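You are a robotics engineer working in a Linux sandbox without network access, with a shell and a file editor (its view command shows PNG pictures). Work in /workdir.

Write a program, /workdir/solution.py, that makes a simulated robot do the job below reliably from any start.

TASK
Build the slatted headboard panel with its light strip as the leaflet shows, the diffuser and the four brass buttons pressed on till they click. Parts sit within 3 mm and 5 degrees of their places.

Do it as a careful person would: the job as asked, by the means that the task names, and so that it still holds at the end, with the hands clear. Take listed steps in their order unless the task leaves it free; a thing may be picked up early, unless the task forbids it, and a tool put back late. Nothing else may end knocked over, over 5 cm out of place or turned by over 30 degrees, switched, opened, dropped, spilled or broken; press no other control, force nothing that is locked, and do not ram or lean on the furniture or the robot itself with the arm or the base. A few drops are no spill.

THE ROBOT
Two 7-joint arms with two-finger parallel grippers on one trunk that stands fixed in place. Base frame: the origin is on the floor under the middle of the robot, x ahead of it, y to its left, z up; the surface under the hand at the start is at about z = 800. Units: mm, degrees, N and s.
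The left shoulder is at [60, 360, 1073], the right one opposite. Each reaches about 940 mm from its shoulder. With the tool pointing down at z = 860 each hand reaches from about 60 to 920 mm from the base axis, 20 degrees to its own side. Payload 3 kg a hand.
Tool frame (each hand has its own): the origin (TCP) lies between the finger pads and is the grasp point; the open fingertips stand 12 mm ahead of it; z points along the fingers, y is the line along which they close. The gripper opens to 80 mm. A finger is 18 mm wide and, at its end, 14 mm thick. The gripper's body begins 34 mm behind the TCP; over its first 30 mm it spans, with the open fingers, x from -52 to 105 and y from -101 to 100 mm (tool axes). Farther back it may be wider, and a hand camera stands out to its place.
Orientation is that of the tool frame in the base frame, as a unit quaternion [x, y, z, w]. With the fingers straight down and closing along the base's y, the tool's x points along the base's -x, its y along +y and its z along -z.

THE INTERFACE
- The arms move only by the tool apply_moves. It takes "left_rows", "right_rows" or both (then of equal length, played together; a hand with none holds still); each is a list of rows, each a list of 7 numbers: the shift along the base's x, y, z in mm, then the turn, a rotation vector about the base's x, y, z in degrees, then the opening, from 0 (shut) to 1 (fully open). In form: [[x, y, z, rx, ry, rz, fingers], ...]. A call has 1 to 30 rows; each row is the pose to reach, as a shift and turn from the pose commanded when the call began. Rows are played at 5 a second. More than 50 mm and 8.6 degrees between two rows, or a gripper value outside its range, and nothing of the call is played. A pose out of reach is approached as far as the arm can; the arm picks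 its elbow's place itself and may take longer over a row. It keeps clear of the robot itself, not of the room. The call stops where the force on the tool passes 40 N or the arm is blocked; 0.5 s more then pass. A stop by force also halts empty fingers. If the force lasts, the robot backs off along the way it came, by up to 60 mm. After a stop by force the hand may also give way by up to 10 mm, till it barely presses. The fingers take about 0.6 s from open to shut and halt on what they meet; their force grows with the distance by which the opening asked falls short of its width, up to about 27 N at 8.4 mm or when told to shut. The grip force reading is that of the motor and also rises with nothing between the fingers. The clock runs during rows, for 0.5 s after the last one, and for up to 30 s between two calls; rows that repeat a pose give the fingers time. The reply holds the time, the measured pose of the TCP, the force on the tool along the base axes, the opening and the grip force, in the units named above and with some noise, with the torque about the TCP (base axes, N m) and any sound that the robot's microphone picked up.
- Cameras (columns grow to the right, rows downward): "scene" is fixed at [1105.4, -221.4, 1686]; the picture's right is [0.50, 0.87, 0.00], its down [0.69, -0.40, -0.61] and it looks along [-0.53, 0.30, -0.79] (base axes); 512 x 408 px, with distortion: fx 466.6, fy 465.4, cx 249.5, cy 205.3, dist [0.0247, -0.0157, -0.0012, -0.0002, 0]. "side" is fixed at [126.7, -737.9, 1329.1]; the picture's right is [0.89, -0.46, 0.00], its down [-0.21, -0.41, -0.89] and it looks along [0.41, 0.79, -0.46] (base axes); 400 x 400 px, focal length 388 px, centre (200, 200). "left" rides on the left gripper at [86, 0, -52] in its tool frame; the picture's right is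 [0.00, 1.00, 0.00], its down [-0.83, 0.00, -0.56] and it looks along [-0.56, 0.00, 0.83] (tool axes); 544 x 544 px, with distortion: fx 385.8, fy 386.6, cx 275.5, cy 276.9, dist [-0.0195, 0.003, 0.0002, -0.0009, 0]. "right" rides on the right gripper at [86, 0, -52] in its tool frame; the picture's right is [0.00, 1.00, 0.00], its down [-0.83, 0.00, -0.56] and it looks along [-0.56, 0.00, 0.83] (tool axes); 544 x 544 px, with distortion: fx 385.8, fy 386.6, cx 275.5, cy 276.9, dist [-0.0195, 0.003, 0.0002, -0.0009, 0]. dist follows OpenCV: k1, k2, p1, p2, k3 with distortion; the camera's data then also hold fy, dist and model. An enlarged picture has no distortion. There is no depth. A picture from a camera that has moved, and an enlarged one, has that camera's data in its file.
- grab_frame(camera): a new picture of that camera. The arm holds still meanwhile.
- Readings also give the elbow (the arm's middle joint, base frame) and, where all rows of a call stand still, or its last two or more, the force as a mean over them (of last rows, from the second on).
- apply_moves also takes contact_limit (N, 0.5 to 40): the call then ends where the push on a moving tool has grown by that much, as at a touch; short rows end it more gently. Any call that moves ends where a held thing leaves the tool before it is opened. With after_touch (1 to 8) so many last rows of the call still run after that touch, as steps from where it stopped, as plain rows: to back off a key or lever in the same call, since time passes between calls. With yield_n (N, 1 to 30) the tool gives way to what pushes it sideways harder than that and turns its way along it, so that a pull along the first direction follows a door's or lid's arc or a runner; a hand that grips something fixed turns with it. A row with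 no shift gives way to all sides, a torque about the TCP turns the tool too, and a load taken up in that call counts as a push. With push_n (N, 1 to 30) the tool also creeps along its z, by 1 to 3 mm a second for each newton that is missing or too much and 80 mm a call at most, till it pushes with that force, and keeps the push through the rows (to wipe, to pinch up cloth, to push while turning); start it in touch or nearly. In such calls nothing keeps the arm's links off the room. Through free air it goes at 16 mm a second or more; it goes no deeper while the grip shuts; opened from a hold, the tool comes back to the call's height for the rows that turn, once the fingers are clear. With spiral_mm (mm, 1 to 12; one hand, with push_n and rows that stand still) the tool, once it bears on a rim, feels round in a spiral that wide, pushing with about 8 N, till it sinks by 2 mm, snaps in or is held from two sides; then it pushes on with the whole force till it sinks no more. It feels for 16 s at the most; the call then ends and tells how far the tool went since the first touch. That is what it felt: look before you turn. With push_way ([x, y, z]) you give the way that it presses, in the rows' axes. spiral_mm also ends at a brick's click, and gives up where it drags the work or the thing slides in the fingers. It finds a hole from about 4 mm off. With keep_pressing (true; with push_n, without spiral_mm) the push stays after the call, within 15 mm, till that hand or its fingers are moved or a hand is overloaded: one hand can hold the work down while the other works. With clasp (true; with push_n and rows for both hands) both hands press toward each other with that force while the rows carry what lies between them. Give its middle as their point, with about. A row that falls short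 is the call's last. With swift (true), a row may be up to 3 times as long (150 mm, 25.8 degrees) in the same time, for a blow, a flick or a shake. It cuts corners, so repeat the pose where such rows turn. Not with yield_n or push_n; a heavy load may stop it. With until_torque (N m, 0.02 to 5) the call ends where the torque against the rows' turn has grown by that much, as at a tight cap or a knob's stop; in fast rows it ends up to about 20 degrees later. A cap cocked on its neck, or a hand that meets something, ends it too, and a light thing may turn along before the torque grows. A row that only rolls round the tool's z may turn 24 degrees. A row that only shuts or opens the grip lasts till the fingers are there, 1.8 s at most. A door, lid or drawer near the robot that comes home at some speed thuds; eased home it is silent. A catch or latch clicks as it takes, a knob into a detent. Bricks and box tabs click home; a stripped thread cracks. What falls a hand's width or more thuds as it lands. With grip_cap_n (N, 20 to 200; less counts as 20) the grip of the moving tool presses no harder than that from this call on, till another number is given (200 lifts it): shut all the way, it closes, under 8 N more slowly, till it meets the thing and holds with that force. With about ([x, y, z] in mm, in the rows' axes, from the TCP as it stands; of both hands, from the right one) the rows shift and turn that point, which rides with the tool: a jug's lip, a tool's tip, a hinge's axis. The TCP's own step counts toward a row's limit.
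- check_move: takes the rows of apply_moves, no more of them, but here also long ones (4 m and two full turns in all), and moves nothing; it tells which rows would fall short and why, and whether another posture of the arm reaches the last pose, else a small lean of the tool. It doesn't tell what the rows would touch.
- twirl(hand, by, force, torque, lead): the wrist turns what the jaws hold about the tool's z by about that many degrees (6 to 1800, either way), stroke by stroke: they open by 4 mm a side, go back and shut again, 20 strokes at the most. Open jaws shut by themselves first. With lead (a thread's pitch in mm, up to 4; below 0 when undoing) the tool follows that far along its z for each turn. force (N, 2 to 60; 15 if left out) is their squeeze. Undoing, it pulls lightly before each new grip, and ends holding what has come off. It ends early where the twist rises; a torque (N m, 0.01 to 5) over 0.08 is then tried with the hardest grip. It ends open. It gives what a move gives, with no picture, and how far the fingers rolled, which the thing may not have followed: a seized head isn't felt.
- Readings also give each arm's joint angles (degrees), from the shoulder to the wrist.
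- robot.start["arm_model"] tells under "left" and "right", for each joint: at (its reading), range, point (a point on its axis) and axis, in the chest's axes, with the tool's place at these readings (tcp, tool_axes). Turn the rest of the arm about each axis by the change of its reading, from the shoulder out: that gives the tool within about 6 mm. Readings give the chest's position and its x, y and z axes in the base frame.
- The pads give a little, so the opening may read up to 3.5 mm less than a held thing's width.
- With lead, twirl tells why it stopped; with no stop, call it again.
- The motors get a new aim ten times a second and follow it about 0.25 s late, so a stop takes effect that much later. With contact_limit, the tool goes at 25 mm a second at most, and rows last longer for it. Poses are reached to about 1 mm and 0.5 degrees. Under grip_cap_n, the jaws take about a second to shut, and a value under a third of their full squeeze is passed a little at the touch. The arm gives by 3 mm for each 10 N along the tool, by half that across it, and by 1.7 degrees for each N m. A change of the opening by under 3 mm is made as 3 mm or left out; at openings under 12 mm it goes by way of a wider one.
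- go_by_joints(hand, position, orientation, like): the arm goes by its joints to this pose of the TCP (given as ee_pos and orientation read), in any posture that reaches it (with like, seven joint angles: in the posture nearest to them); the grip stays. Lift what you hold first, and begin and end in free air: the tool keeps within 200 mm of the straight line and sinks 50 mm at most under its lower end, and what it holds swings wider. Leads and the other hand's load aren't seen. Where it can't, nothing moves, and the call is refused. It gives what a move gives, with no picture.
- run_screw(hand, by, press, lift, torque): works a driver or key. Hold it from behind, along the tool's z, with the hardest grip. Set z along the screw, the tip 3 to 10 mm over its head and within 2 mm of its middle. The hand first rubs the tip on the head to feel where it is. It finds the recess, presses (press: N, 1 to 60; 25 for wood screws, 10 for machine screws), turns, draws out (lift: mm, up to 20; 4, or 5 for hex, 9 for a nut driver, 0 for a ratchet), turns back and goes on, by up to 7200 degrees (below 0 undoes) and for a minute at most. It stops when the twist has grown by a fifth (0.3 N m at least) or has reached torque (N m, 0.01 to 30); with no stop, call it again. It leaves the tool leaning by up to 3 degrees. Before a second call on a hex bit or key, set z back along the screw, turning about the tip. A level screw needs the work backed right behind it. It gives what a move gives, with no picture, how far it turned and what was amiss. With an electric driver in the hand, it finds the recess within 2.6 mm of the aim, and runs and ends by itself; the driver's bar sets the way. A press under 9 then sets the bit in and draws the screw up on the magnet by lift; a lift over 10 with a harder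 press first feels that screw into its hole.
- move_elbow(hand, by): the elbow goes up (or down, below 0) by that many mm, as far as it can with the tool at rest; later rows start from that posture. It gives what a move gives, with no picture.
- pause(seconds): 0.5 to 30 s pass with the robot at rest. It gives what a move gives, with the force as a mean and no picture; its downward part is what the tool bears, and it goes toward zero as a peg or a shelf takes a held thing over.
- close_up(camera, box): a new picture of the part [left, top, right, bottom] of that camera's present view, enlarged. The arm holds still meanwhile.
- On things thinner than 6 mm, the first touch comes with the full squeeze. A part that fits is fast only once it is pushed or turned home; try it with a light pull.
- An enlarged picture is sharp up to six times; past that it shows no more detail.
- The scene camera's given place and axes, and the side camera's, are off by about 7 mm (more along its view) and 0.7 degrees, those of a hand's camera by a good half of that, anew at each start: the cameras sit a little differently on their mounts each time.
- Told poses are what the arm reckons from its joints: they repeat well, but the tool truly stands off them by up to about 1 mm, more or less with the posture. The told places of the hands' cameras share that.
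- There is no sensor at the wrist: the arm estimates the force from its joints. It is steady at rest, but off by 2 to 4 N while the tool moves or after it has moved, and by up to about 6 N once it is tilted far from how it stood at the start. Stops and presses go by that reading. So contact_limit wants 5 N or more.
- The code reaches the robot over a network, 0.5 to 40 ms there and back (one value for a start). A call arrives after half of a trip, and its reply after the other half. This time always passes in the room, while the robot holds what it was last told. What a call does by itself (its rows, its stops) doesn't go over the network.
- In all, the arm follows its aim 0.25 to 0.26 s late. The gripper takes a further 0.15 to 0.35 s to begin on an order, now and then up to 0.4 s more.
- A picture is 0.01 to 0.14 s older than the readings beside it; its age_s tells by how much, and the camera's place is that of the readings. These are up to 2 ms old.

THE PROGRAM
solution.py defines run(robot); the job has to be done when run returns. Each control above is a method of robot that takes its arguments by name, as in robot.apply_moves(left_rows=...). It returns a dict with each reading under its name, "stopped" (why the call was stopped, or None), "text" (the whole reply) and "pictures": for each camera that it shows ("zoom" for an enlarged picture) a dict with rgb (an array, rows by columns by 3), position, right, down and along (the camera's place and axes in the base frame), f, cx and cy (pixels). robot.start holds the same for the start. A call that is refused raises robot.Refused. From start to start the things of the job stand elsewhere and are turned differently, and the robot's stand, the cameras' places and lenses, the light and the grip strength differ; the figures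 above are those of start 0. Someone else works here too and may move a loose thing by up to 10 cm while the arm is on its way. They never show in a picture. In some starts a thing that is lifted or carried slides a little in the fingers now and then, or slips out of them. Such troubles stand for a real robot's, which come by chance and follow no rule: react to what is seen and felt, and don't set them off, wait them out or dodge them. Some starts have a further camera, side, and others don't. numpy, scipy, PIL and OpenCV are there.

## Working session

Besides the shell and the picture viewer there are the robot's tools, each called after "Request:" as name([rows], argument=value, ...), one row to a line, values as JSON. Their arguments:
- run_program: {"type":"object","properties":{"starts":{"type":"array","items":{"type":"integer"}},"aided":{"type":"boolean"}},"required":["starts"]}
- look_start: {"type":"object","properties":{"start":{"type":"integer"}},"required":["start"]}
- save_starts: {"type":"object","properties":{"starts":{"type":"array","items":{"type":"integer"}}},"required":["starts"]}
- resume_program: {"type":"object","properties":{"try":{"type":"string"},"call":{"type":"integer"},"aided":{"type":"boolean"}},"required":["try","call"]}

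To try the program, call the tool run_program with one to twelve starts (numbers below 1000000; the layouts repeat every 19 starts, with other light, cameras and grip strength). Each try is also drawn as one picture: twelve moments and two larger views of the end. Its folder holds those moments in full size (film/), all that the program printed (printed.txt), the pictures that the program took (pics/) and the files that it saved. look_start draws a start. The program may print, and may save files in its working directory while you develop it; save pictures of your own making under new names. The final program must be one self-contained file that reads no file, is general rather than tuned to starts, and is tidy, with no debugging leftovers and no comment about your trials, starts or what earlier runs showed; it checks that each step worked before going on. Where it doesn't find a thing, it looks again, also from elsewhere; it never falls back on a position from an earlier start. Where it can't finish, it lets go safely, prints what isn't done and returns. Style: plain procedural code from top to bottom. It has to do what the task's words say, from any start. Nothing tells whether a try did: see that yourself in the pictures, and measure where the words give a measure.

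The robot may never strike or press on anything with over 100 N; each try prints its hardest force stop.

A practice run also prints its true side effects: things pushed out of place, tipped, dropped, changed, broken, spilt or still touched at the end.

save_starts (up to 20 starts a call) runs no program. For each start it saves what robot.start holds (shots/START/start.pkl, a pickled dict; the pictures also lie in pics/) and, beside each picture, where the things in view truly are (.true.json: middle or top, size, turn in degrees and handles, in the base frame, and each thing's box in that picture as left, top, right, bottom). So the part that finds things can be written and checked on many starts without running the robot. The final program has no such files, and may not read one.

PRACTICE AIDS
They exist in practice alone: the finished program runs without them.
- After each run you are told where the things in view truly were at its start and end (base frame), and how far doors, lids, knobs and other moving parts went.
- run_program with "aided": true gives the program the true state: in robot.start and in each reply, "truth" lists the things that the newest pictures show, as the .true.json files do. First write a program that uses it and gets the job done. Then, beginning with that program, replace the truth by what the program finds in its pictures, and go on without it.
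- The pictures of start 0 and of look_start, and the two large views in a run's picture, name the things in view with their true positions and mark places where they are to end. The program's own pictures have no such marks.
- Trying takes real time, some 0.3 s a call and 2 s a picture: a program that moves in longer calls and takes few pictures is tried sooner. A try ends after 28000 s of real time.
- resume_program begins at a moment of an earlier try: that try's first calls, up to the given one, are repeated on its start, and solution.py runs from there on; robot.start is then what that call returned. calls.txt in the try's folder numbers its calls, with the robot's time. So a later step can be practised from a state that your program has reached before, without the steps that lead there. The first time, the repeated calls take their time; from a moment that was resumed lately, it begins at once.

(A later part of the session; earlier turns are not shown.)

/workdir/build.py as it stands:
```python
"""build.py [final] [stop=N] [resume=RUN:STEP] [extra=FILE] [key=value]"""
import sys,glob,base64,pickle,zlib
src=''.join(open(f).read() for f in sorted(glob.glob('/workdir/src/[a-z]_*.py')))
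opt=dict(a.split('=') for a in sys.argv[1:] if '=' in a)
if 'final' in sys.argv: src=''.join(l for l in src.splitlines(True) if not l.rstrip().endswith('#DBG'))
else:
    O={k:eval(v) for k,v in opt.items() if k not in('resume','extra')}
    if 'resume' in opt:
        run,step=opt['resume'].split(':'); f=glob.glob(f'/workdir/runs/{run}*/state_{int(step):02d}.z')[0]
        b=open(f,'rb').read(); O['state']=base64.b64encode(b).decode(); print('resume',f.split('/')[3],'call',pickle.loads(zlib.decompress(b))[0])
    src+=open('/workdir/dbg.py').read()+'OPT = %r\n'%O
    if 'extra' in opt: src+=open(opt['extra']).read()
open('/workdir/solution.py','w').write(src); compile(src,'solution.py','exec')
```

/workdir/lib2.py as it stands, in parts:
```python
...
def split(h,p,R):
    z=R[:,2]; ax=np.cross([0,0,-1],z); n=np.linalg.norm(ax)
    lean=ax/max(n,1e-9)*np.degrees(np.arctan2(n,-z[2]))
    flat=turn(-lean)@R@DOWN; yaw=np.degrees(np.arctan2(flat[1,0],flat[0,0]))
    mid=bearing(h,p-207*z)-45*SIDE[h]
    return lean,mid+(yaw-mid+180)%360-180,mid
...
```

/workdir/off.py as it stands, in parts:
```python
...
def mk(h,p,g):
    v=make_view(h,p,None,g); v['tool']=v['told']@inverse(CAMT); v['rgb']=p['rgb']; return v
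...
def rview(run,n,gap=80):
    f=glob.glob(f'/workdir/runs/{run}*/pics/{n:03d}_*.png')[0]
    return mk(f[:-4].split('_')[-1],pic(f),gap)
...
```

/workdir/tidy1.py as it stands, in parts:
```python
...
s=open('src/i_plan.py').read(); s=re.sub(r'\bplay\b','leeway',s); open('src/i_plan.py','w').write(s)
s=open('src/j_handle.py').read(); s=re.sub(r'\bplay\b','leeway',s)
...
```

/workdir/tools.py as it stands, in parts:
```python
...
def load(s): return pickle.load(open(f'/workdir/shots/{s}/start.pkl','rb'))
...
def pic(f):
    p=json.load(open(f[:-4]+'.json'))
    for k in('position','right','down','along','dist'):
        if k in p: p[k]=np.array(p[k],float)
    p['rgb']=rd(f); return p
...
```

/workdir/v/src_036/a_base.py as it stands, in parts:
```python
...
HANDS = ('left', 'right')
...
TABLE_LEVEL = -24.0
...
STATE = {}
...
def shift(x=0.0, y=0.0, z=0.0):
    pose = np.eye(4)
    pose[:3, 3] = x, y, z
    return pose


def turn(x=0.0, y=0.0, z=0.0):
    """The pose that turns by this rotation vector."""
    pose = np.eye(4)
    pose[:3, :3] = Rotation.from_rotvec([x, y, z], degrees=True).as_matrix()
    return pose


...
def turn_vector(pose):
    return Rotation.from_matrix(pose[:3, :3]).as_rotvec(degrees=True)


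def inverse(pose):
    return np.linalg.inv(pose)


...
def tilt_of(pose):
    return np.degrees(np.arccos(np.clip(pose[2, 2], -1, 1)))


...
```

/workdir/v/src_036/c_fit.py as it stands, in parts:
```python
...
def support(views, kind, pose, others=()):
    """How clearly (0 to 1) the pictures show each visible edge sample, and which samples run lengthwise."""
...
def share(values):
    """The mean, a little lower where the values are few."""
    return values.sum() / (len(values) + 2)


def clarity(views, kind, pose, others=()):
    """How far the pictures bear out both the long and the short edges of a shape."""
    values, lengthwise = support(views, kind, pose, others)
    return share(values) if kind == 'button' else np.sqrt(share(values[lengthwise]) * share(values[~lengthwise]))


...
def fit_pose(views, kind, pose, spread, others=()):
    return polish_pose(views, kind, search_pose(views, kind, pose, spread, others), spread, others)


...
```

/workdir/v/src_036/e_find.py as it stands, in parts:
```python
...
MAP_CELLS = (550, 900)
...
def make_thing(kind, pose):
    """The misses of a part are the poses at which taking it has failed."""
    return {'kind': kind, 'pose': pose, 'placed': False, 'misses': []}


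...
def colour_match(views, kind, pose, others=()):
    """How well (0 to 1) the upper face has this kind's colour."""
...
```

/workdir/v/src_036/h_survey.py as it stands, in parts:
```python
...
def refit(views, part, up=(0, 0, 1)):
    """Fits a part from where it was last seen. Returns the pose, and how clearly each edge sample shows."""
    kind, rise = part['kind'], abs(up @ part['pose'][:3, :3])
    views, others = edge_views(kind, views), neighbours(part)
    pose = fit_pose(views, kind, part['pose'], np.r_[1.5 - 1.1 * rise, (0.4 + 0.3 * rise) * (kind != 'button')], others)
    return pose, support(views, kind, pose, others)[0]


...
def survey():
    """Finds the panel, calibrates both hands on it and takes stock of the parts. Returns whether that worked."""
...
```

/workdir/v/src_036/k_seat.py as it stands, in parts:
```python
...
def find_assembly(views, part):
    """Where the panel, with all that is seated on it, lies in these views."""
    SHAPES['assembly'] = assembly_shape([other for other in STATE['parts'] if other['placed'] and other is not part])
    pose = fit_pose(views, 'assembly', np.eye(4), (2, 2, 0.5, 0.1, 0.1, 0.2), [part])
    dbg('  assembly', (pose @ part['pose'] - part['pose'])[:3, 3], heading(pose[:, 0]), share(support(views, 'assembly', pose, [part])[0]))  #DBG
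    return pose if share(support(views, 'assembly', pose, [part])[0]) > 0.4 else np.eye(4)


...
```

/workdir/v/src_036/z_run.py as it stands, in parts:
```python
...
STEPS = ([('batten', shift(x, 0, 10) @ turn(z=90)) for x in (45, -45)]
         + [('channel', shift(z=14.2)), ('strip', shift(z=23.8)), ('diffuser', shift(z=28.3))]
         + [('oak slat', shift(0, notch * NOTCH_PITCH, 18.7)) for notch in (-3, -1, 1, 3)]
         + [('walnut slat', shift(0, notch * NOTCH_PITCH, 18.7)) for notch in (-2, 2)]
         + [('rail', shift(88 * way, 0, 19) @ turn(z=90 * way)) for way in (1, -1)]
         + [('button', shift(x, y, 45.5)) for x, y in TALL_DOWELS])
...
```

View /workdir/v/a.png

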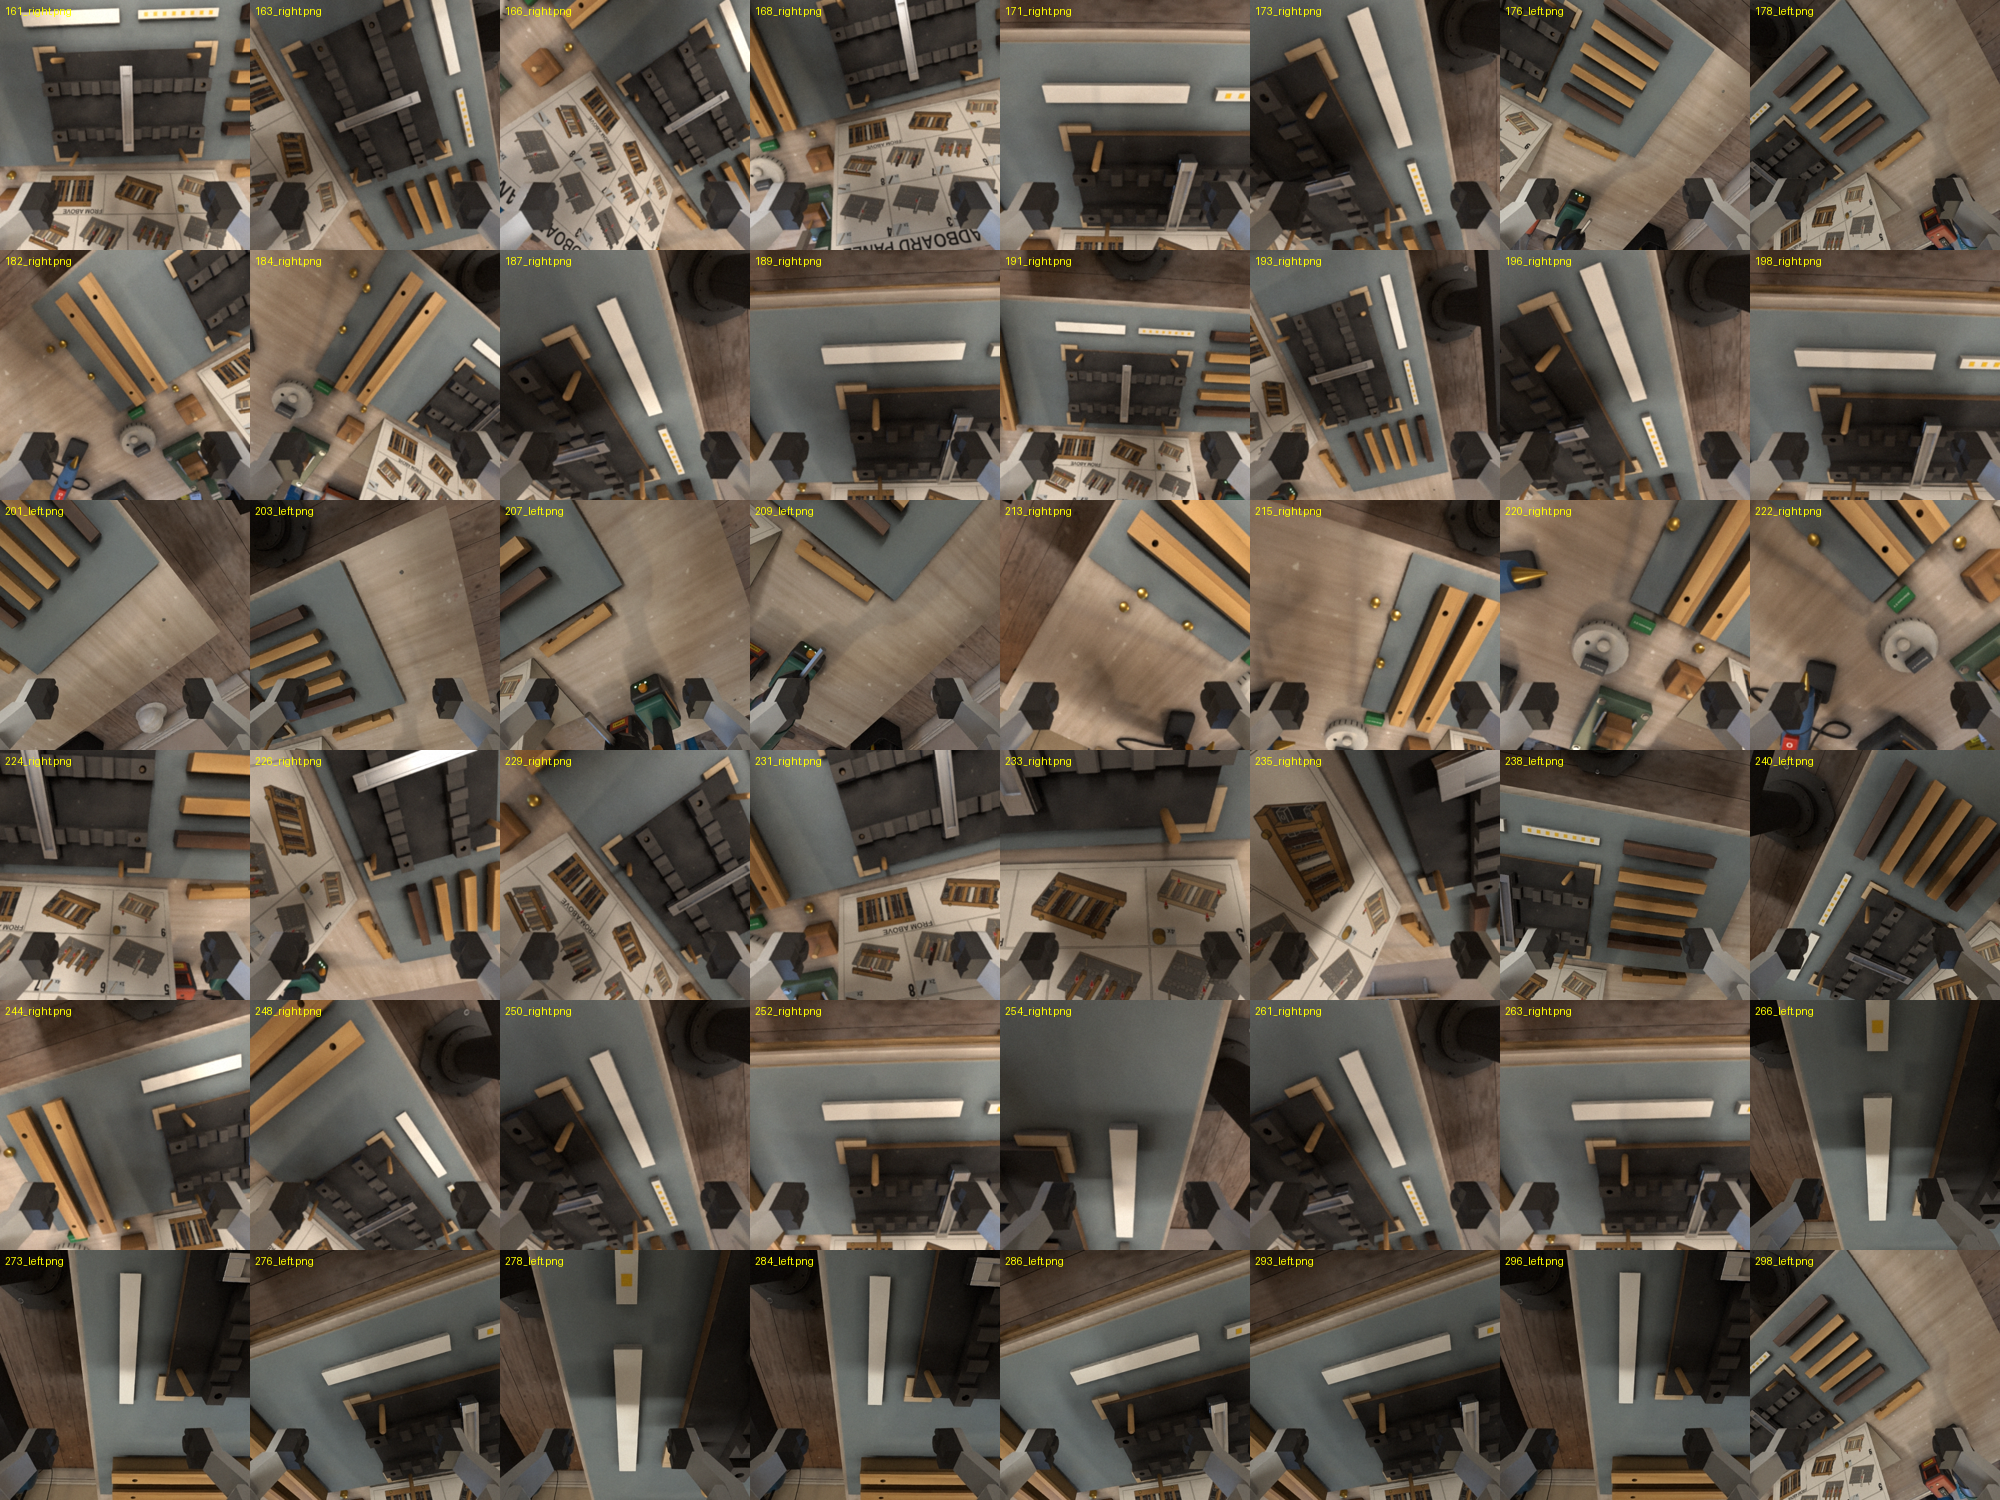

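```bash
cd /workdir; cp solution.py v/final_036.py; cat dbg.py | head -120; python build.py stop=4
```

```text
# ---- development aids
import pickle, base64, zlib, time
np.set_printoptions(precision=2, suppress=True, linewidth=220)
CALLS = [0]
def dbg(*a):
    line = ' '.join(['[%d]' % CALLS[0]] + [str(round(float(x), 2) if isinstance(x, (float, np.floating)) else x) for x in a])
    open('log.txt', 'a').write(line + '\n')
def dbg_text():
    return [l for l in STATE['reply']['text'].split('\n') if not l.startswith(('left_', 'right_', 'chest', 'time_s')) and 'joints allow' not in l]
def dbg_reply(hand, options):
    extra = [l for l in STATE['reply']['text'].split('\n') if 'heard' in l.lower()]
    if extra: dbg('  SOUND', extra)
    if STATE['reply']['stopped']: open('stops.txt', 'a').write('%d %s %s\n' % (CALLS[0], options, STATE['reply']['stopped']))
    open('joints.txt', 'a').write('%d %s %s %s\n' % (CALLS[0], hand, ' '.join('%.0f' % a for a in reading(hand, 'joint angles')), ' '.join('%.0f' % a for a in tool_pose(hand)[:3, 3])))
def dbg_part(tag, p):
    dbg(tag, p['kind'], p['pose'][:3, 3].round(1), 'yaw %.1f tilt %.1f clarity %.2f' % (heading(p['pose'][:, 0]), tilt_of(p['pose']), p['clarity']))
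def dbg_parts(tag):
    now = ['%s(%d,%d,%d|%.2f)' % (p['kind'][:3], *p['pose'][:3, 3], p['clarity']) for p in STATE['parts'] if not p['placed']]
    dbg(tag, len(now), ' '.join(n for n in now if n not in STATE.get('listed', ()))); STATE['listed'] = now
def dbg_offset(aim, kind, attempt):
    o = OPT.get('offset', {}).get(kind)
    return aim @ shift(o[0], o[1]) @ turn(z=o[2]) if o and attempt == 0 else aim
def dbg_save(tag, **k):
    open('%s_%04d.pkl' % (tag, CALLS[0]), 'wb').write(pickle.dumps({'parts': STATE['parts'], **k}))
def dbg_hover(view, part, pose):
    dbg_save('hover', part=part, pose=pose, views=[view['call']])
def dbg_check(views, part, seat):
    dbg_save('check', part=part, seat=seat, views=[v['call'] for v in views])
_snap = snap
def snap(hand):
    view = _snap(hand)
    view['call'] = CALLS[0]
    rgb = STATE['reply']['pictures'][hand]['rgb']
    open('view_%04d.pkl' % CALLS[0], 'wb').write(pickle.dumps({**{k: v for k, v in view.items() if k != 'image'}, 'sum': int(rgb[::7, ::7].sum()), 'tint': STATE['tint']}))
    return view
_survey = survey
def survey():
    return 'state' in OPT or _survey()
class Counting:
    def __init__(s, r): s.r = r; s.start = r.start; s.Refused = r.Refused
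    def __getattr__(s, n):
        f = getattr(s.r, n)
        def g(**k):
            CALLS[0] += 1
            return f(**k)
        return g
def dbg_checkpoint(index, end=False):
    d = {k: v for k, v in STATE.items() if k not in ('robot', 'dbg')}
    d['reply'] = {k: v for k, v in d['reply'].items() if k not in ('pictures', 'truth')}
    open('state_%02d.z' % (99 if end else index), 'wb').write(zlib.compress(pickle.dumps((CALLS[0], index, d))))
    STATE['step'] = index
    dbg('==== step', index, STEPS[index][0] if index < len(STEPS) else 'end', 'cpu %.0f' % time.process_time())
    return index >= OPT.get('stop', 99)
def dbg_resume():
    STATE['robot'] = Counting(STATE['robot'])
    if 'state' not in OPT: return None
    CALLS[0], index, d = pickle.loads(zlib.decompress(base64.b64decode(OPT['state'])))
    STATE.update(d)
    if 'at' in OPT:
        CALLS[0] = OPT['at']; STATE['reply'] = STATE['robot'].start; STATE['aim'] = {h: tool_pose(h) for h in HANDS}
        STATE['hand'] = min(HANDS, key=lambda h: length(tool_pose(h)[:2, 3]))
    return index
```

Request:
run_program(starts=[178])

```text
start 178: the program ran to its end; ended at 310 s after 148 calls; force stops 0; side effects: none; picture: runs/037_start178/film.png
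truly, at the start (base frame, mm): notched batten middle [552.0, -220.0, 822.0], turned 0.0 degrees; oak capping rail middle [552.0, -330.0, 831.0], turned 0.0 degrees; notched batten middle [513.0, -262.0, 822.0], turned -2.0 degrees; oak capping rail middle [552.0, -392.0, 831.0], turned 0.0 degrees; walnut slat middle [422.0, 255.0, 825.0], turned 0.0 degrees; oak slat middle [473.0, 255.0, 825.0], turned 0.0 degrees; oak slat middle [524.0, 255.0, 825.0], turned 0.0 degrees; oak slat middle [575.0, 255.0, 825.0], turned 0.0 degrees; walnut slat middle [626.0, 255.0, 825.0], turned 0.0 degrees; oak slat middle [737.0, 305.0, 810.0], turned -177.0 degrees; aluminium light channel middle [450.0, 402.0, 821.0], turned -120.0 degrees; light strip middle [422.0, 68.0, 817.0], turned 0.0 degrees; opal diffuser middle [422.0, -108.0, 816.0], turned 0.0 degrees; brass cover button middle [475.0, -465.0, 819.0], turned -71.0 degrees; brass cover button middle [738.0, -302.0, 807.0], turned -126.0 degrees; brass cover button middle [466.0, -505.0, 807.0], turned 135.0 degrees
truly, at the end (base frame, mm): notched batten middle [625.0, -19.0, 834.0], turned 90.0 degrees; oak capping rail middle [552.0, -330.0, 831.0], turned 0.0 degrees; notched batten middle [535.0, -19.0, 834.0], turned -90.0 degrees; oak capping rail middle [552.0, -392.0, 831.0], turned 0.0 degrees; walnut slat middle [422.0, 255.0, 825.0], turned 0.0 degrees; oak slat middle [473.0, 255.0, 825.0], turned 0.0 degrees; oak slat middle [524.0, 255.0, 825.0], turned 0.0 degrees; oak slat middle [575.0, 255.0, 825.0], turned 0.0 degrees; walnut slat middle [626.0, 255.0, 825.0], turned 0.0 degrees; oak slat middle [737.0, 305.0, 810.0], turned -177.0 degrees; aluminium light channel middle [580.0, -19.0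, 838.0], turned -90.0 degrees; light strip middle [581.0, -19.0, 847.0], turned 90.0 degrees; opal diffuser middle [422.0, -108.0, 816.0], turned 0.0 degrees; brass cover button middle [475.0, -465.0, 819.0], turned -71.0 degrees; brass cover button middle [738.0, -302.0, 807.0], turned -126.0 degrees; brass cover button middle [466.0, -505.0, 807.0], turned 135.0 degrees
```

```bash
cd /workdir; python build.py final; cmp solution.py v/final_036.py && echo restored; cut -c1-330 runs/037_start178/log.txt | head -70; cat off.py; cat runs/036_start178/pics/058_right.json; ls runs/037_start178/pics | tr '\n' ' '
```

```text
restored
[5] leaflet [146.73  -6.34 -24.  ] -1.56 0.75
[15] calibrated left 5 [  3.74  -0.14 -10.85  -0.06   0.05   0.27  -0.     0.     0.01   0.     0.01   0.  ] 0.16
[19] drill [186.57 380.45 183.09] 179.84 0.72
[23] scan 8 oak(-107,274,2|0.92) oak(-56,274,2|0.92) oak(157,325,-13|0.84) wal(45,274,1|0.85) wal(-159,274,2|0.85) oak(-5,274,1|0.79) cha(-130,420,0|0.80) str(-159,87,-5|0.71)
[34] calibrated right 5 [-2.39  1.87  3.66 -0.26  0.15  0.07 -0.01 -0.    0.04 -0.   -0.    0.  ] 0.26
[38] glue gun [ 107.85 -557.01  101.11] 122.4 0.57
[42] scan 16 rai(-29,-371,7|0.93) rai(-29,-310,7|0.86) bat(-29,-200,-1|0.80) bat(-68,-242,0|0.75) but(-106,-445,-7|0.79) but(-2,-442,-5|0.67) but(-116,-483,-16|0.79) but(157,-280,-19|0.80)
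[46] scan 17 dif(-157,-87,-6|0.96)
[46] leaflet [153.27  -3.06 -24.  ] -1.86 0.75
[46] ==== step 0 batten cpu 83
[50] inspect batten [ -29.  -199.9   -1.4] yaw 0.0 tilt 1.4 clarity 0.72
[52] pick batten right cost 14.81 leeway 4 hold [-18.   0.   9.] pitch 0.0 fix [-0.05  0.03  0.15] 0.9 support 0.65 434
[55]   miss [-0.17  0.06 -0.17]
[56]   gap 21.7 False
[60]   hold change [0.76 0.35 0.48] [-0.57 -0.11  0.57] merit 0.69 20
[60]   assembly [0.12 0.15 0.39] 0.03 0.78
[65]   hover miss [-0.5  -0.27]
[66]   lowered [0.08 0.46 1.07] [-2.7, 2.4, 4.5] False
[72]   assembly [-0.23 -0.13 -0.24] 0.01 0.82
[72]   seated batten [-0.07  0.48  0.93] [ 0.12 -1.14 -0.09] 0.68 1.59
[72] ==== step 1 batten cpu 96
[76] inspect batten [ -68.1 -241.7   -1.5] yaw 178.5 tilt 1.0 clarity 0.76
[78] pick batten right cost 0.4 leeway 16 hold [-18.   0.   5.] pitch 0.0 fix [-0.5  -0.37  0.51] 0.65 support 0.66 417
[81]   miss [-0.36  0.08 -0.28]
[82]   gap 21.7 False
[86]   hold change [-0.87  0.66  0.09] [ 0.37  0.23 -0.12] merit 0.66 20
[86]   assembly [0.19 1.81 0.52] -0.06 0.68
[89]   hover miss [-0.16  0.25]
[90]   lowered [ 0.44 -0.95 12.24] [-2.0, 1.3, 0.9] True
[91]   FELT [-0.26 -0.85  0.72] [-2.3, 2.0, 0.3] ['rst touch: [-0.7, -0.2, -11.1]']
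[99]   assembly [0.12 1.09 0.24] -0.02 0.67
[99]   seated batten [-0.05  0.18  0.38] [ 0.06 -1.65 -0.13] 0.68 1.05
[99] ==== step 2 channel cpu 107
[104] inspect channel [-130.8  421.6   -2.4] yaw 150.4 tilt 0.3 clarity 0.79
[106] pick channel left cost 1.59 leeway 16 hold [-8.  0.  9.] pitch 0.0 fix [ 0.03 -0.17  0.03] 0.24 support 0.9 179
[109]   miss [ 0.08 -0.04 -0.52]
[110]   gap 19.4 False
[114]   hold change [0.1  0.46 0.03] [ 0.02 -0.08  0.46] merit 0.78 1.2
[114]   assembly [0.16 1.15 0.83] -0.07 0.72
[117]   hover miss [-0.04 -0.26]
[118]   lowered [ 0.18 -0.05  0.38] [-1.1, 0.3, 4.7] False
[124]   assembly [-0.    1.05  0.6 ] -0.14 0.75
[124]   seated channel [-0.23 -0.15 -0.42] [-1.53 -0.3   0.01] 0.88 0.5
[124] ==== step 3 strip cpu 114
[128] inspect strip [-157.9   87.9   -5.5] yaw 90.0 tilt 1.3 clarity 0.95
[130] pick strip left cost 7.33 leeway 16 hold [-2.02  0.   14.3 ] pitch 12.0 fix [-0.17 -0.02  0.02] 0.72 support 0.96 147
[133]   miss [ 0.24 -0.18  0.1 ]
[134]   gap 10.8 False
[138]   hold change [0.67 0.38 0.21] [0.   0.18 0.1 ] merit 0.89 1.2
[138]   assembly [0.43 1.05 0.73] -0.16 0.77
[141]   hover miss [0.36 0.11]
[142]   lowered [ 0.51 -0.12  0.81] [0.5, -0.8, 5.3] False
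[148]   assembly [0.32 1.01 0.57] -0.16 0.76
[148]   seated strip [ 0.7  -0.38 -0.16] [-0.68 -0.15 -0.18] 0.95 0.98
[148] ==== step 4 diffuser cpu 117
import glob,time
import tools
from tools import *
for f in sorted(glob.glob('/workdir/src/[a-z]_*.py')): exec(compile(open(f).read(),f,'exec'))
np.set_printoptions(precision=2,suppress=True,linewidth=200)
CAMT=shift(86,0,-52); CAMT[:3,:3]=np.array([[0,1,0],[-0.8268,0,-0.5625],[-0.5625,0,0.8268]]).T
def mk(h,p,g):
    v=make_view(h,p,None,g); v['tool']=v['told']@inverse(CAMT); v['rgb']=p['rgb']; return v
def draw(v,things,scale=1.0,others=()):
    im=cv2.resize(v['rgb'],None,fx=scale,fy=scale,interpolation=cv2.INTER_CUBIC)
    for t in things:
        E=visible_edges(v,t['kind'],t['pose'],others)
        for a in project(v,apply(t['pose'],E[:,:3])): cv2.circle(im,(int((a[0]+.5)*scale),int((a[1]+.5)*scale)),0 if scale<1.4 else 1,(0,255,0),-1)
    return im
KIND={'notched batten':'batten','oak capping rail':'rail','walnut slat':'walnut slat','oak slat':'oak slat','aluminium light channel':'channel','light strip':'strip','opal diffuser':'diffuser','brass cover button':'button'}
import os
CAL=pickle.load(open('/workdir/v/cal.pkl','rb')) if os.path.exists('/workdir/v/cal.pkl') else None
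def setup(l):
    S=tools.survey(l); STATE['mount'],P=CAL[l]; STATE['frame']={h:inverse(P[h]) for h in HANDS}
    STATE['tint']={h:board_colour(views(S,'cal',h)) for h in HANDS}; STATE['parts']=[]; STATE['fixed']=[make_thing(k,np.eye(4)) for k in('panel','jig')]
    return S
def views(S,tag,h=None): return [mk(hh,p,g) for t,hh,p,g in S['log'] if t==tag and h in(None,hh)]
def compare(S,th):
    c=[(length(np.array(t['centre'])-S['C']-th['pose'][:3,3]),i) for i,t in enumerate(S['T']) if KIND[t['name']]==th['kind']]
    d,i=min(c); t=S['T'][i]
    return i,d,th['pose'][:3,3]-(np.array(t['centre'])-S['C']),tilt_of(th['pose']),t['tilt']
import zlib
def dbg(*a): print(*a)
def dbg_part(*a): pass
def dbg_parts(*a): pass
def dbg_save(*a,**k): pass
def dbg_check(*a): pass
def dbg_hover(*a): pass
def restore(run,step):
    f=glob.glob(f'/workdir/runs/{run}*/state_{int(step):02d}.z')[0]
    c,i,d=pickle.loads(zlib.decompress(open(f,'rb').read())); STATE.clear(); STATE.update(d); return c
def rview(run,n,gap=80):
    f=glob.glob(f'/workdir/runs/{run}*/pics/{n:03d}_*.png')[0]
    return mk(f[:-4].split('_')[-1],pic(f),gap)
def rnums(run): return [int(f.split('/')[-1].split('_')[0]) for f in pics(run)]
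def callpics(run):
    d=glob.glob(f'/workdir/runs/{run}*')[0]
    calls=[l.split() for l in open(d+'/calls.txt') if 'grab_frame' in l]
    return {int(c[0]):f for c,f in zip(calls,pics(run))}
def cview(run,call,gap=80):
    f=callpics(run)[call]; v=mk(f[:-4].split('_')[-1],pic(f),gap); v['call']=call; return v
def ray(v,px):
    d=np.array([*((np.array(px)-v['centre'])/v['focal']),1]); return v['eye'][:3,3],v['eye'][:3,:3]@d
_SUMS={}
def sview(run,c):
    d=glob.glob(f'/workdir/runs/{run}*')[0]
    if run not in _SUMS:
        f=d+'/sums.pkl'
        if not os.path.exists(f): pickle.dump({int(rd(p)[::7,::7].sum()):p for p in pics(run) if p.endswith(('left.png','right.png'))},open(f,'wb'))
        _SUMS[run]=pickle.load(open(f,'rb'))
    v=pickle.load(open(d+'/view_%04d.pkl'%c,'rb')); v['rgb']=rd(_SUMS[run][v['sum']]); v['image']=cv2.GaussianBlur(v['rgb'].astype(np.float32),(0,0),0.7); return v
def vnums(run): return sorted(int(f[-8:-4]) for f in glob.glob(f'/workdir/runs/{run}*/view_*.pkl'))
{"position": [452.7, -140.6, 1246.4], "right": [-0.9585, 0.285, -0.0001], "down": [0.2641, 0.8886, 0.375], "along": [0.107, 0.3595, -0.9271], "f": 385.8, "cx": 275.5, "cy": 276.9, "fy": 386.6, "dist": [-0.0195, 0.003, 0.0002, -0.0009, 0], "model": "radial", "age_s": 0.034}000_left.json 000_left.png 000_right.json 000_right.png 000_scene.json 000_scene.png 000_side.json 000_side.png 006_left.json 006_left.png 009_left.json 009_left.png 011_left.json 011_left.png 014_left.json 014_left.png 016_left.json 016_left.png 018_left.json 018_left.png 021_left.json 021_left.png 023_left.json 023_left.png 025_left.json 025_left.png 028_left.json 028_left.png 032_right.json 032_right.png 035_right.json 035_right.png 037_right.json 037_right.png 040_right.json 040_right.png 042_right.json 042_right.png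 045_right.json 045_right.png 047_right.json 047_right.png 050_right.json 050_right.png 052_right.json 052_right.png 055_right.json 055_right.png 057_right.json 057_right.png 060_right.json 060_right.png 062_right.json 062_right.png 065_right.json 065_right.png 074_right.json 074_right.png 085_right.json 085_right.png 088_right.json 088_right.png 090_right.json 090_right.png 092_right.json 092_right.png 095_right.json 095_right.png 104_right.json 104_right.png 116_right.json 116_right.png 118_right.json 118_right.png 122_left.json 122_left.png 124_left.json 124_left.png 126_left.json 126_left.png 135_left.json 135_left.png 144_left.json 144_left.png 146_left.json 146_left.png 148_left.json 148_left.png 150_left.json 150_left.png 153_left.json 153_left.png 161_left.json 161_left.png 170_left.json 170_left.png 172_left.json 172_left.png 
```

```bash
cd /workdir; export OMP_NUM_THREADS=1; cat > t55.py <<'EOF'
"""replay the survey of a final-build run from its pictures"""
import sys, off
from off import *
RUN=sys.argv[1]
files=[f for f in sorted(glob.glob(f'/workdir/runs/{RUN}*/pics/*.png')) if not f.split('/')[-1].startswith('000')]
def nxt(hand=None):
    f=files.pop(0); v=mk(f[:-4].split('_')[-1],pic(f),80); v['call']=int(f.split('/')[-1][:3]); print('   pic',v['call'],v['hand']); return v
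def dparts(tag): print(tag,' '.join('%s(%d,%d,%d|%.2f t%d)'%(p['kind'][:3],*p['pose'][:3,3],p['clarity'],tilt_of(p['pose'])) for p in STATE['parts']))
off.snap=nxt; off.look=lambda hand,point,looks:[nxt() for _ in looks]; off.move=lambda *a,**k:True; off.take_turn=lambda h:None; off.dbg_parts=dparts
STATE.update({'hand':'left','clicks':0,'tint':{},'fixed':[],'screens':[],'parts':[],'clutter':np.full(MAP_CELLS,TABLE_LEVEL,np.float32),
  'frame':{h:np.eye(4) for h in HANDS},'mount':{h:np.eye(4) for h in HANDS},'opening':{h:80 for h in HANDS},'aim':{h:np.eye(4) for h in HANDS}})
if __name__=='__main__':
    print(off.survey())
    pickle.dump(dict(STATE),open(f'v/survey_{RUN}.pkl','wb'))
EOF
python t55.py 036_start178
```

```text
   pic 6 left
leaflet [146.79  -6.24 -24.  ] -1.3919460663937746 0.7498030890034629
   pic 9 left
   pic 11 left
   pic 14 left
   pic 16 left
   pic 18 left
calibrated left 5 [  3.8   -0.38 -10.11  -0.06   0.09   0.25  -0.    -0.    -0.03  -0.     0.    -0.  ] 0.16114003086749268
   pic 21 left
   pic 23 left
drill [186.76 380.83 183.43] 179.77147388125746 0.7118018219515444
   pic 25 left
   pic 28 left
scan oak(-56,274,1|0.94 t1) oak(-108,274,1|0.94 t2) oak(157,325,-13|0.83 t88) wal(45,274,1|0.84 t0) wal(-158,274,2|0.84 t0) oak(-5,274,1|0.79 t0) cha(-130,421,-1|0.82 t1) dif(-156,54,-7|0.73 t0)
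   pic 34 right
   pic 36 right
   pic 39 right
   pic 41 right
   pic 43 right
calibrated right 5 [-2.46  1.69  3.98 -0.23  0.16  0.1  -0.    0.    0.04 -0.    0.   -0.01] 0.2577956766484969
   pic 46 right
   pic 48 right
glue gun [ 108.59 -556.3   101.43] 121.11838666542735 0.5513724011777194
   pic 51 right
   pic 53 right
scan oak(-56,274,1|0.94 t1) oak(-108,274,1|0.94 t2) oak(157,325,-13|0.83 t88) wal(45,274,1|0.84 t0) wal(-158,274,2|0.84 t0) oak(-5,274,1|0.79 t0) cha(-130,421,-1|0.82 t1) dif(-156,54,-7|0.73 t0) rai(-29,-371,8|0.93 t2) rai(-29,-310,7|0.86 t0) bat(-29,-199,-1|0.79 t0) bat(-68,-242,0|0.74 t0) but(-105,-445,-7|0.81 t0) but(-2,-442,-7|0.75 t41) but(-114,-485,-17|0.72 t87) but(157,-282,-18|0.77 t89)
   pic 56 right
   pic 58 right
scan oak(-56,274,1|0.94 t1) oak(-108,274,1|0.94 t2) oak(157,325,-13|0.83 t88) wal(45,274,1|0.84 t0) wal(-158,274,2|0.84 t0) oak(-5,274,1|0.79 t0) cha(-130,421,-1|0.82 t1) dif(-156,54,-7|0.73 t0) rai(-29,-371,8|0.93 t2) rai(-29,-310,7|0.86 t0) bat(-29,-199,-1|0.79 t0) bat(-68,-242,0|0.74 t0) but(-105,-445,-7|0.81 t0) but(-2,-442,-7|0.75 t41) but(-114,-485,-17|0.72 t87) but(157,-282,-18|0.77 t89) str(110,132,48|0.50 t129)
leaflet [153.37  -2.75 -24.  ] -1.8576135376124263 0.754806320411281
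True
```

```bash
cd /workdir; python - <<'EOF'
from PIL import Image, ImageDraw
import glob
fs=sorted(glob.glob('runs/036_start178/pics/*.png'))
fs=[f for f in fs if 498<=int(f.split('/')[-1][:3])]
W=Image.new('RGB',(7*280,5*280))
for i,f in enumerate(fs[:35]):
    im=Image.open(f).resize((280,280)); ImageDraw.Draw(im).text((5,5),f.split('/')[-1],fill='yellow'); W.paste(im,(i%7*280,i//7*280))
W.save('v/a.png'); print(len(fs))
EOF
```

```text
30
```

View /workdir/v/a.png

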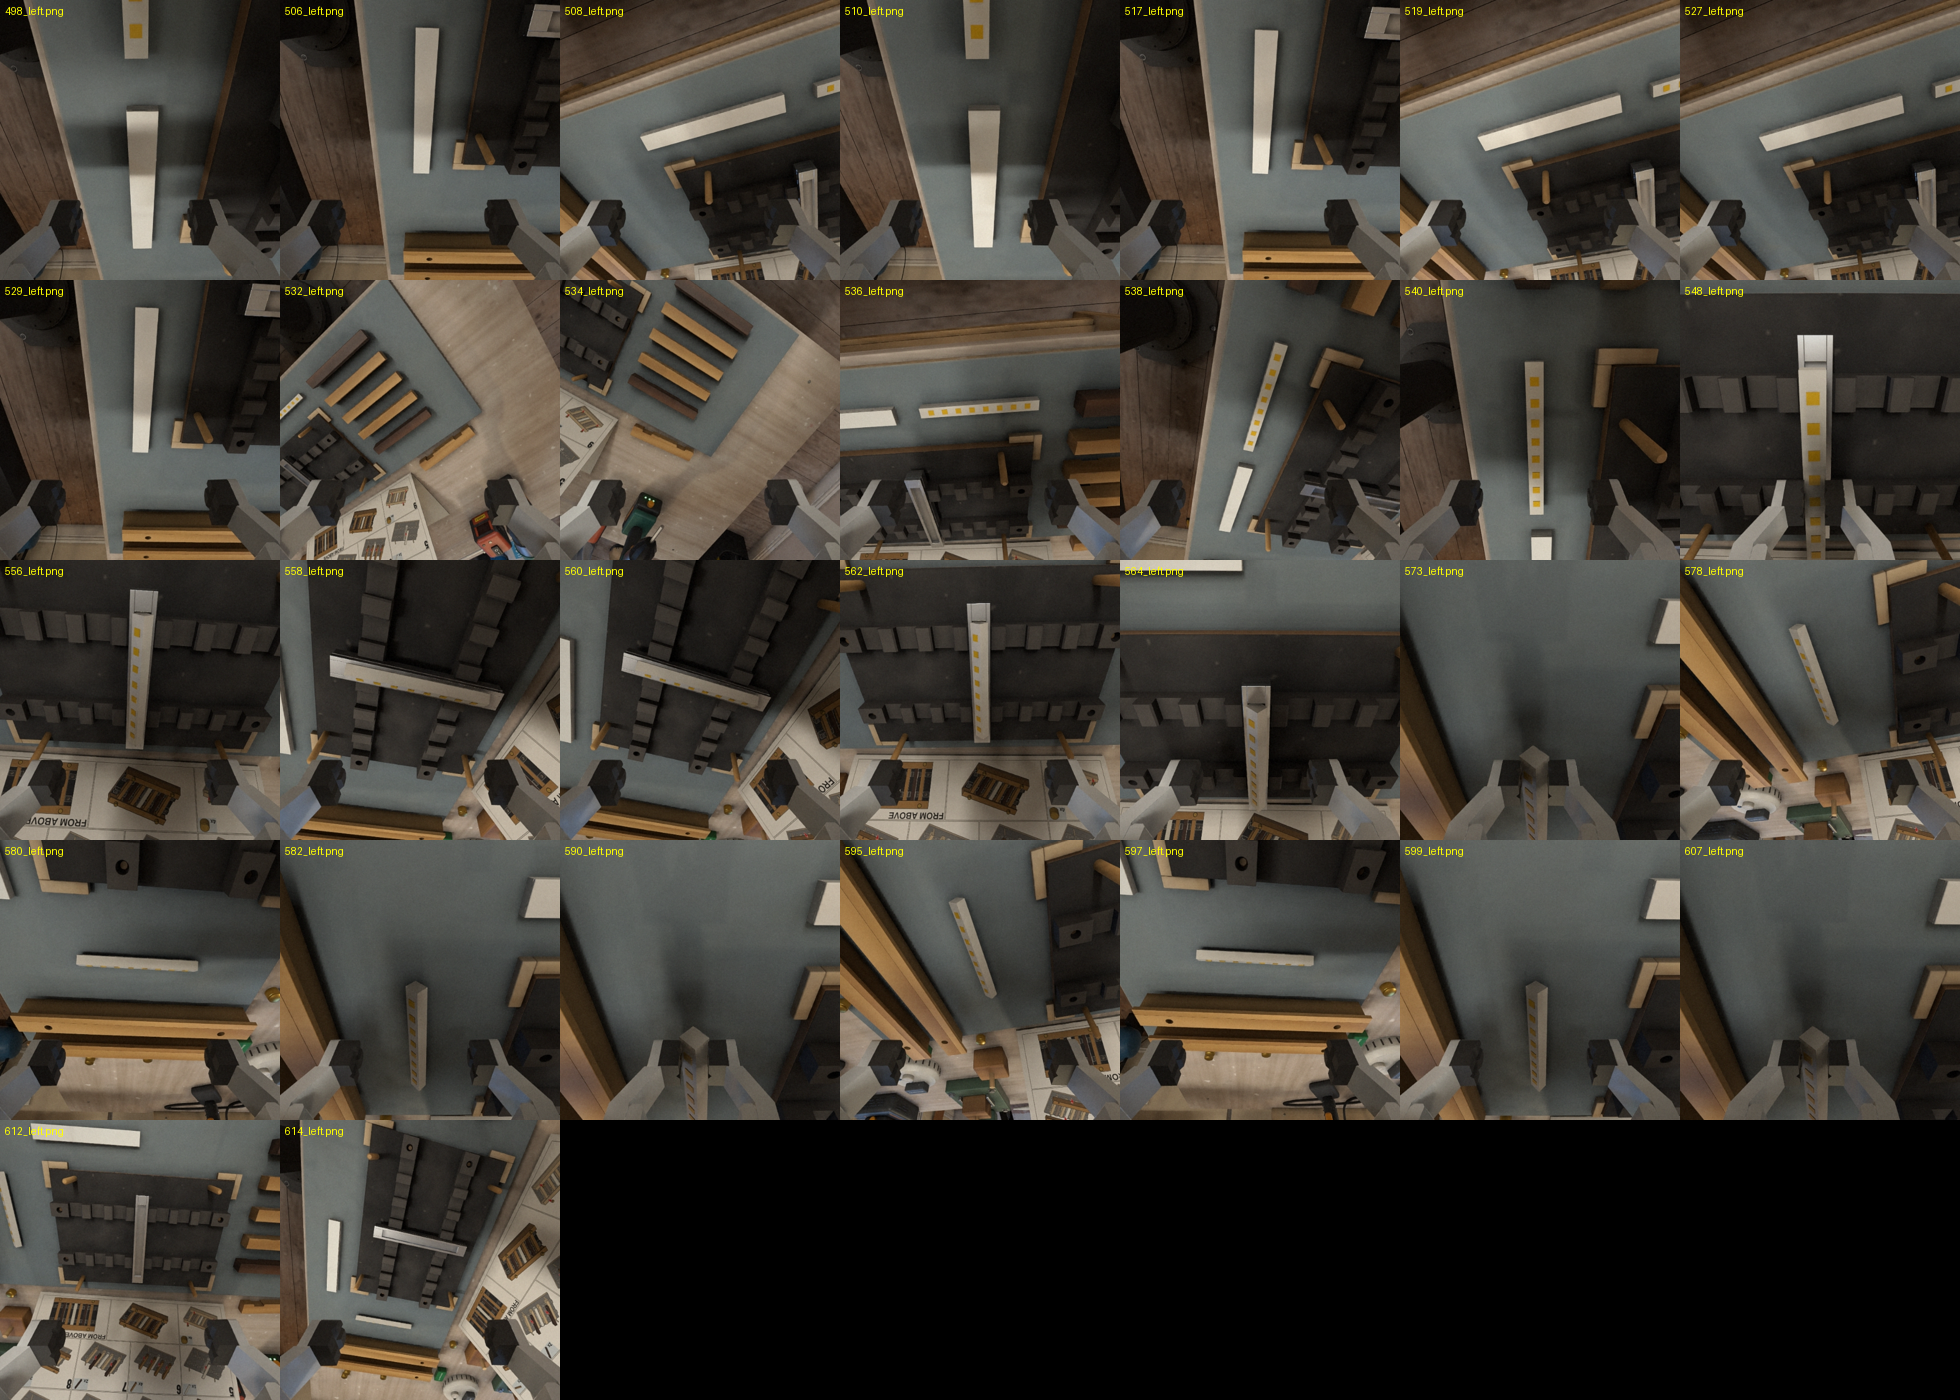

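```bash
cd /workdir; export OMP_NUM_THREADS=1; cat > t56.py <<'EOF'
import off
from off import *
RUN='036_start178'
STATE.update(pickle.load(open(f'v/survey_{RUN}.pkl','rb')))
def V(*ns): return [rview(RUN,n) for n in ns]
bat=[{**make_thing('batten',STEPS[i][1]),'placed':True,'clarity':1} for i in (0,1)]
false=[p for p in STATE['parts'] if p['kind']=='diffuser'][0]
for ns in ((25,28),(56,58),(161,163),(191,193),(238,240),(536,538)):
    vs=V(*ns); pose,val=refit(vs,false)
    strip=fit_pose(vs,'strip',shift(-158,88,-6.5)@turn(z=90),(3,2,1,1,1,1))
    print(ns,'false diffuser: mean',val.mean().round(2),len(val),'clarity',clarity(vs,'diffuser',pose).round(2),'colour',round(float(colour_match(vs,'diffuser',pose)),2),' strip clarity',clarity(vs,'strip',strip).round(2),'colour',round(float(colour_match(vs,'strip',strip)),2))
STATE['parts']=bat
seat=STEPS[2][1]
for ns in ((147,149),(161,163),(191,193),(224,226),(536,538),(556,558),(560,562),(612,614)):
    vs=V(*ns); ch=make_thing('channel',seat); A=find_assembly(vs,ch)
    for st in (seat,shift(z=4)@seat):
        p=fit_pose(vs,'channel',A@st,(1.5,1,2,1,1,.5),bat); q=inverse(A)@p
        print(ns,(q-seat)[:3,3],turn_vector(q),share(support(vs,'channel',p,bat)[0]).round(2))
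EOF
python t56.py; grep -n "" runs/036_start178/calls.txt | sed -n '490,530p' | cut -c1-60
```

```text
(25, 28) false diffuser: mean 0.79 53 clarity 0.71 colour 0.76  strip clarity 0.88 colour 1.0
(56, 58) false diffuser: mean 0.55 203 clarity 0.43 colour 0.67  strip clarity 0.93 colour 1.0
(161, 163) false diffuser: mean 0.5 209 clarity 0.42 colour 0.67  strip clarity 0.89 colour 0.98
(191, 193) false diffuser: mean 0.55 203 clarity 0.43 colour 0.66  strip clarity 0.94 colour 1.0
(238, 240) false diffuser: mean 0.53 205 clarity 0.49 colour 0.5  strip clarity 0.91 colour 1.0
(536, 538) false diffuser: mean 0.54 212 clarity 0.42 colour 0.43  strip clarity 0.94 colour 0.99
  assembly [-0.34  0.71  0.81] -0.0338186716848148 0.7484543160965554
(147, 149) [-0.21 -0.22  0.08] [-0.89 -0.32  0.04] 0.87
(147, 149) [-0.22 -0.2   0.09] [-0.81 -0.31  0.04] 0.87
  assembly [-0.19  0.28  0.41] -0.1290608732012767 0.7423748532994924
(161, 163) [-0.66 -0.12  1.16] [ 0.52 -0.72 -0.06] 0.78
(161, 163) [-0.69 -0.16  1.28] [ 0.31 -0.63 -0.06] 0.78
  assembly [-0.36  0.33  0.69] -0.14652016131827342 0.7029701692549815
(191, 193) [-1.31 -0.51  2.82] [-0.89 -0.13  0.  ] 0.73
(191, 193) [-1.4  -0.53  3.05] [-0.62 -0.06  0.02] 0.73
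  assembly [0.06 0.17 0.94] -0.152016508024013 0.7428322000664287
(224, 226) [ 0.39 -0.16  0.11] [-0.28  0.1  -0.07] 0.86
(224, 226) [ 0.39 -0.15  0.14] [-0.27  0.18 -0.09] 0.86
  assembly [-0.66  0.68  0.78] 0.06959729289652859 0.7553945259758577
(536, 538) [-0.83  0.33  0.2 ] [-0.29  0.04 -0.17] 0.8
(536, 538) [-0.8   0.32  0.19] [-0.32  0.02 -0.15] 0.8
  assembly [-0.52  0.33  0.94] -0.010159552053000596 0.7286364621158962
(556, 558) [2.98 0.42 5.24] [0.01 0.06 0.06] 0.57
(556, 558) [2.98 0.45 5.23] [0.2  0.06 0.07] 0.57
  assembly [-0.46  0.08  0.49] 0.022660818149685732 0.7457340254536858
(560, 562) [2.97 0.08 4.83] [-1.94 -0.22  0.14] 0.62
(560, 562) [2.99 0.09 4.83] [-1.84 -0.18  0.13] 0.62
  assembly [-0.73  0.07  0.2 ] -0.004673461423395303 0.8011223596602419
(612, 614) [2.71 0.26 5.82] [-1.1  -0.11  0.1 ] 0.87
(612, 614) [2.72 0.26 5.8 ] [-1.02 -0.1   0.09] 0.87
490:490 1529.1 s grab_frame
491:491 1532.0 s apply_moves
492:492 1532.0 s grab_frame
493:493 1535.2 s apply_moves
494:494 1535.3 s grab_frame
495:495 1536.6 s apply_moves
496:496 1537.6 s apply_moves
497:497 1540.3 s apply_moves
498:498 1541.8 s apply_moves
499:499 1543.1 s apply_moves
500:500 1544.5 s apply_moves
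501:501 1548.5 s apply_moves
502:502 1548.5 s grab_frame
503:503 1549.7 s apply_moves
504:504 1551.2 s apply_moves
505:505 1552.1 s apply_moves
506:506 1553.6 s apply_moves
507:507 1555.2 s apply_moves
508:508 1556.1 s apply_moves
509:509 1557.5 s apply_moves
510:510 1557.5 s grab_frame
511:511 1560.5 s apply_moves
512:512 1560.6 s grab_frame
513:513 1562.1 s apply_moves
514:514 1562.1 s grab_frame
515:515 1565.0 s apply_moves
516:516 1565.0 s grab_frame
517:517 1578.9 s apply_moves
518:518 1578.9 s grab_frame
519:519 1580.2 s apply_moves
520:520 1581.2 s apply_moves
521:521 1583.7 s apply_moves
522:522 1585.4 s apply_moves
523:523 1586.8 s apply_moves
524:524 1588.1 s apply_moves
525:525 1590.4 s apply_moves
526:526 1590.4 s grab_frame
527:527 1594.3 s apply_moves
528:528 1595.4 s apply_moves
529:529 1596.3 s apply_moves
530:530 1597.9 s apply_moves
```

```bash
cd /workdir; python - <<'EOF'
from PIL import Image, ImageDraw
W=Image.new('RGB',(3*600,2*600))
for i,(n,b) in enumerate(((540,(170,130,350,310)),(548,(150,80,380,310)),(556,(190,40,370,220)),(558,(80,130,300,350)),(564,(180,220,340,380)),(582,(190,250,330,390)))):
    im=Image.open(f'runs/036_start178/pics/{n}_left.png').crop(b).resize((600,600),Image.BICUBIC); ImageDraw.Draw(im).text((5,5),str(n),fill='yellow'); W.paste(im,(i%3*600,i//3*600))
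W.save('v/a.png')
EOF
```

```text
(no output)
```

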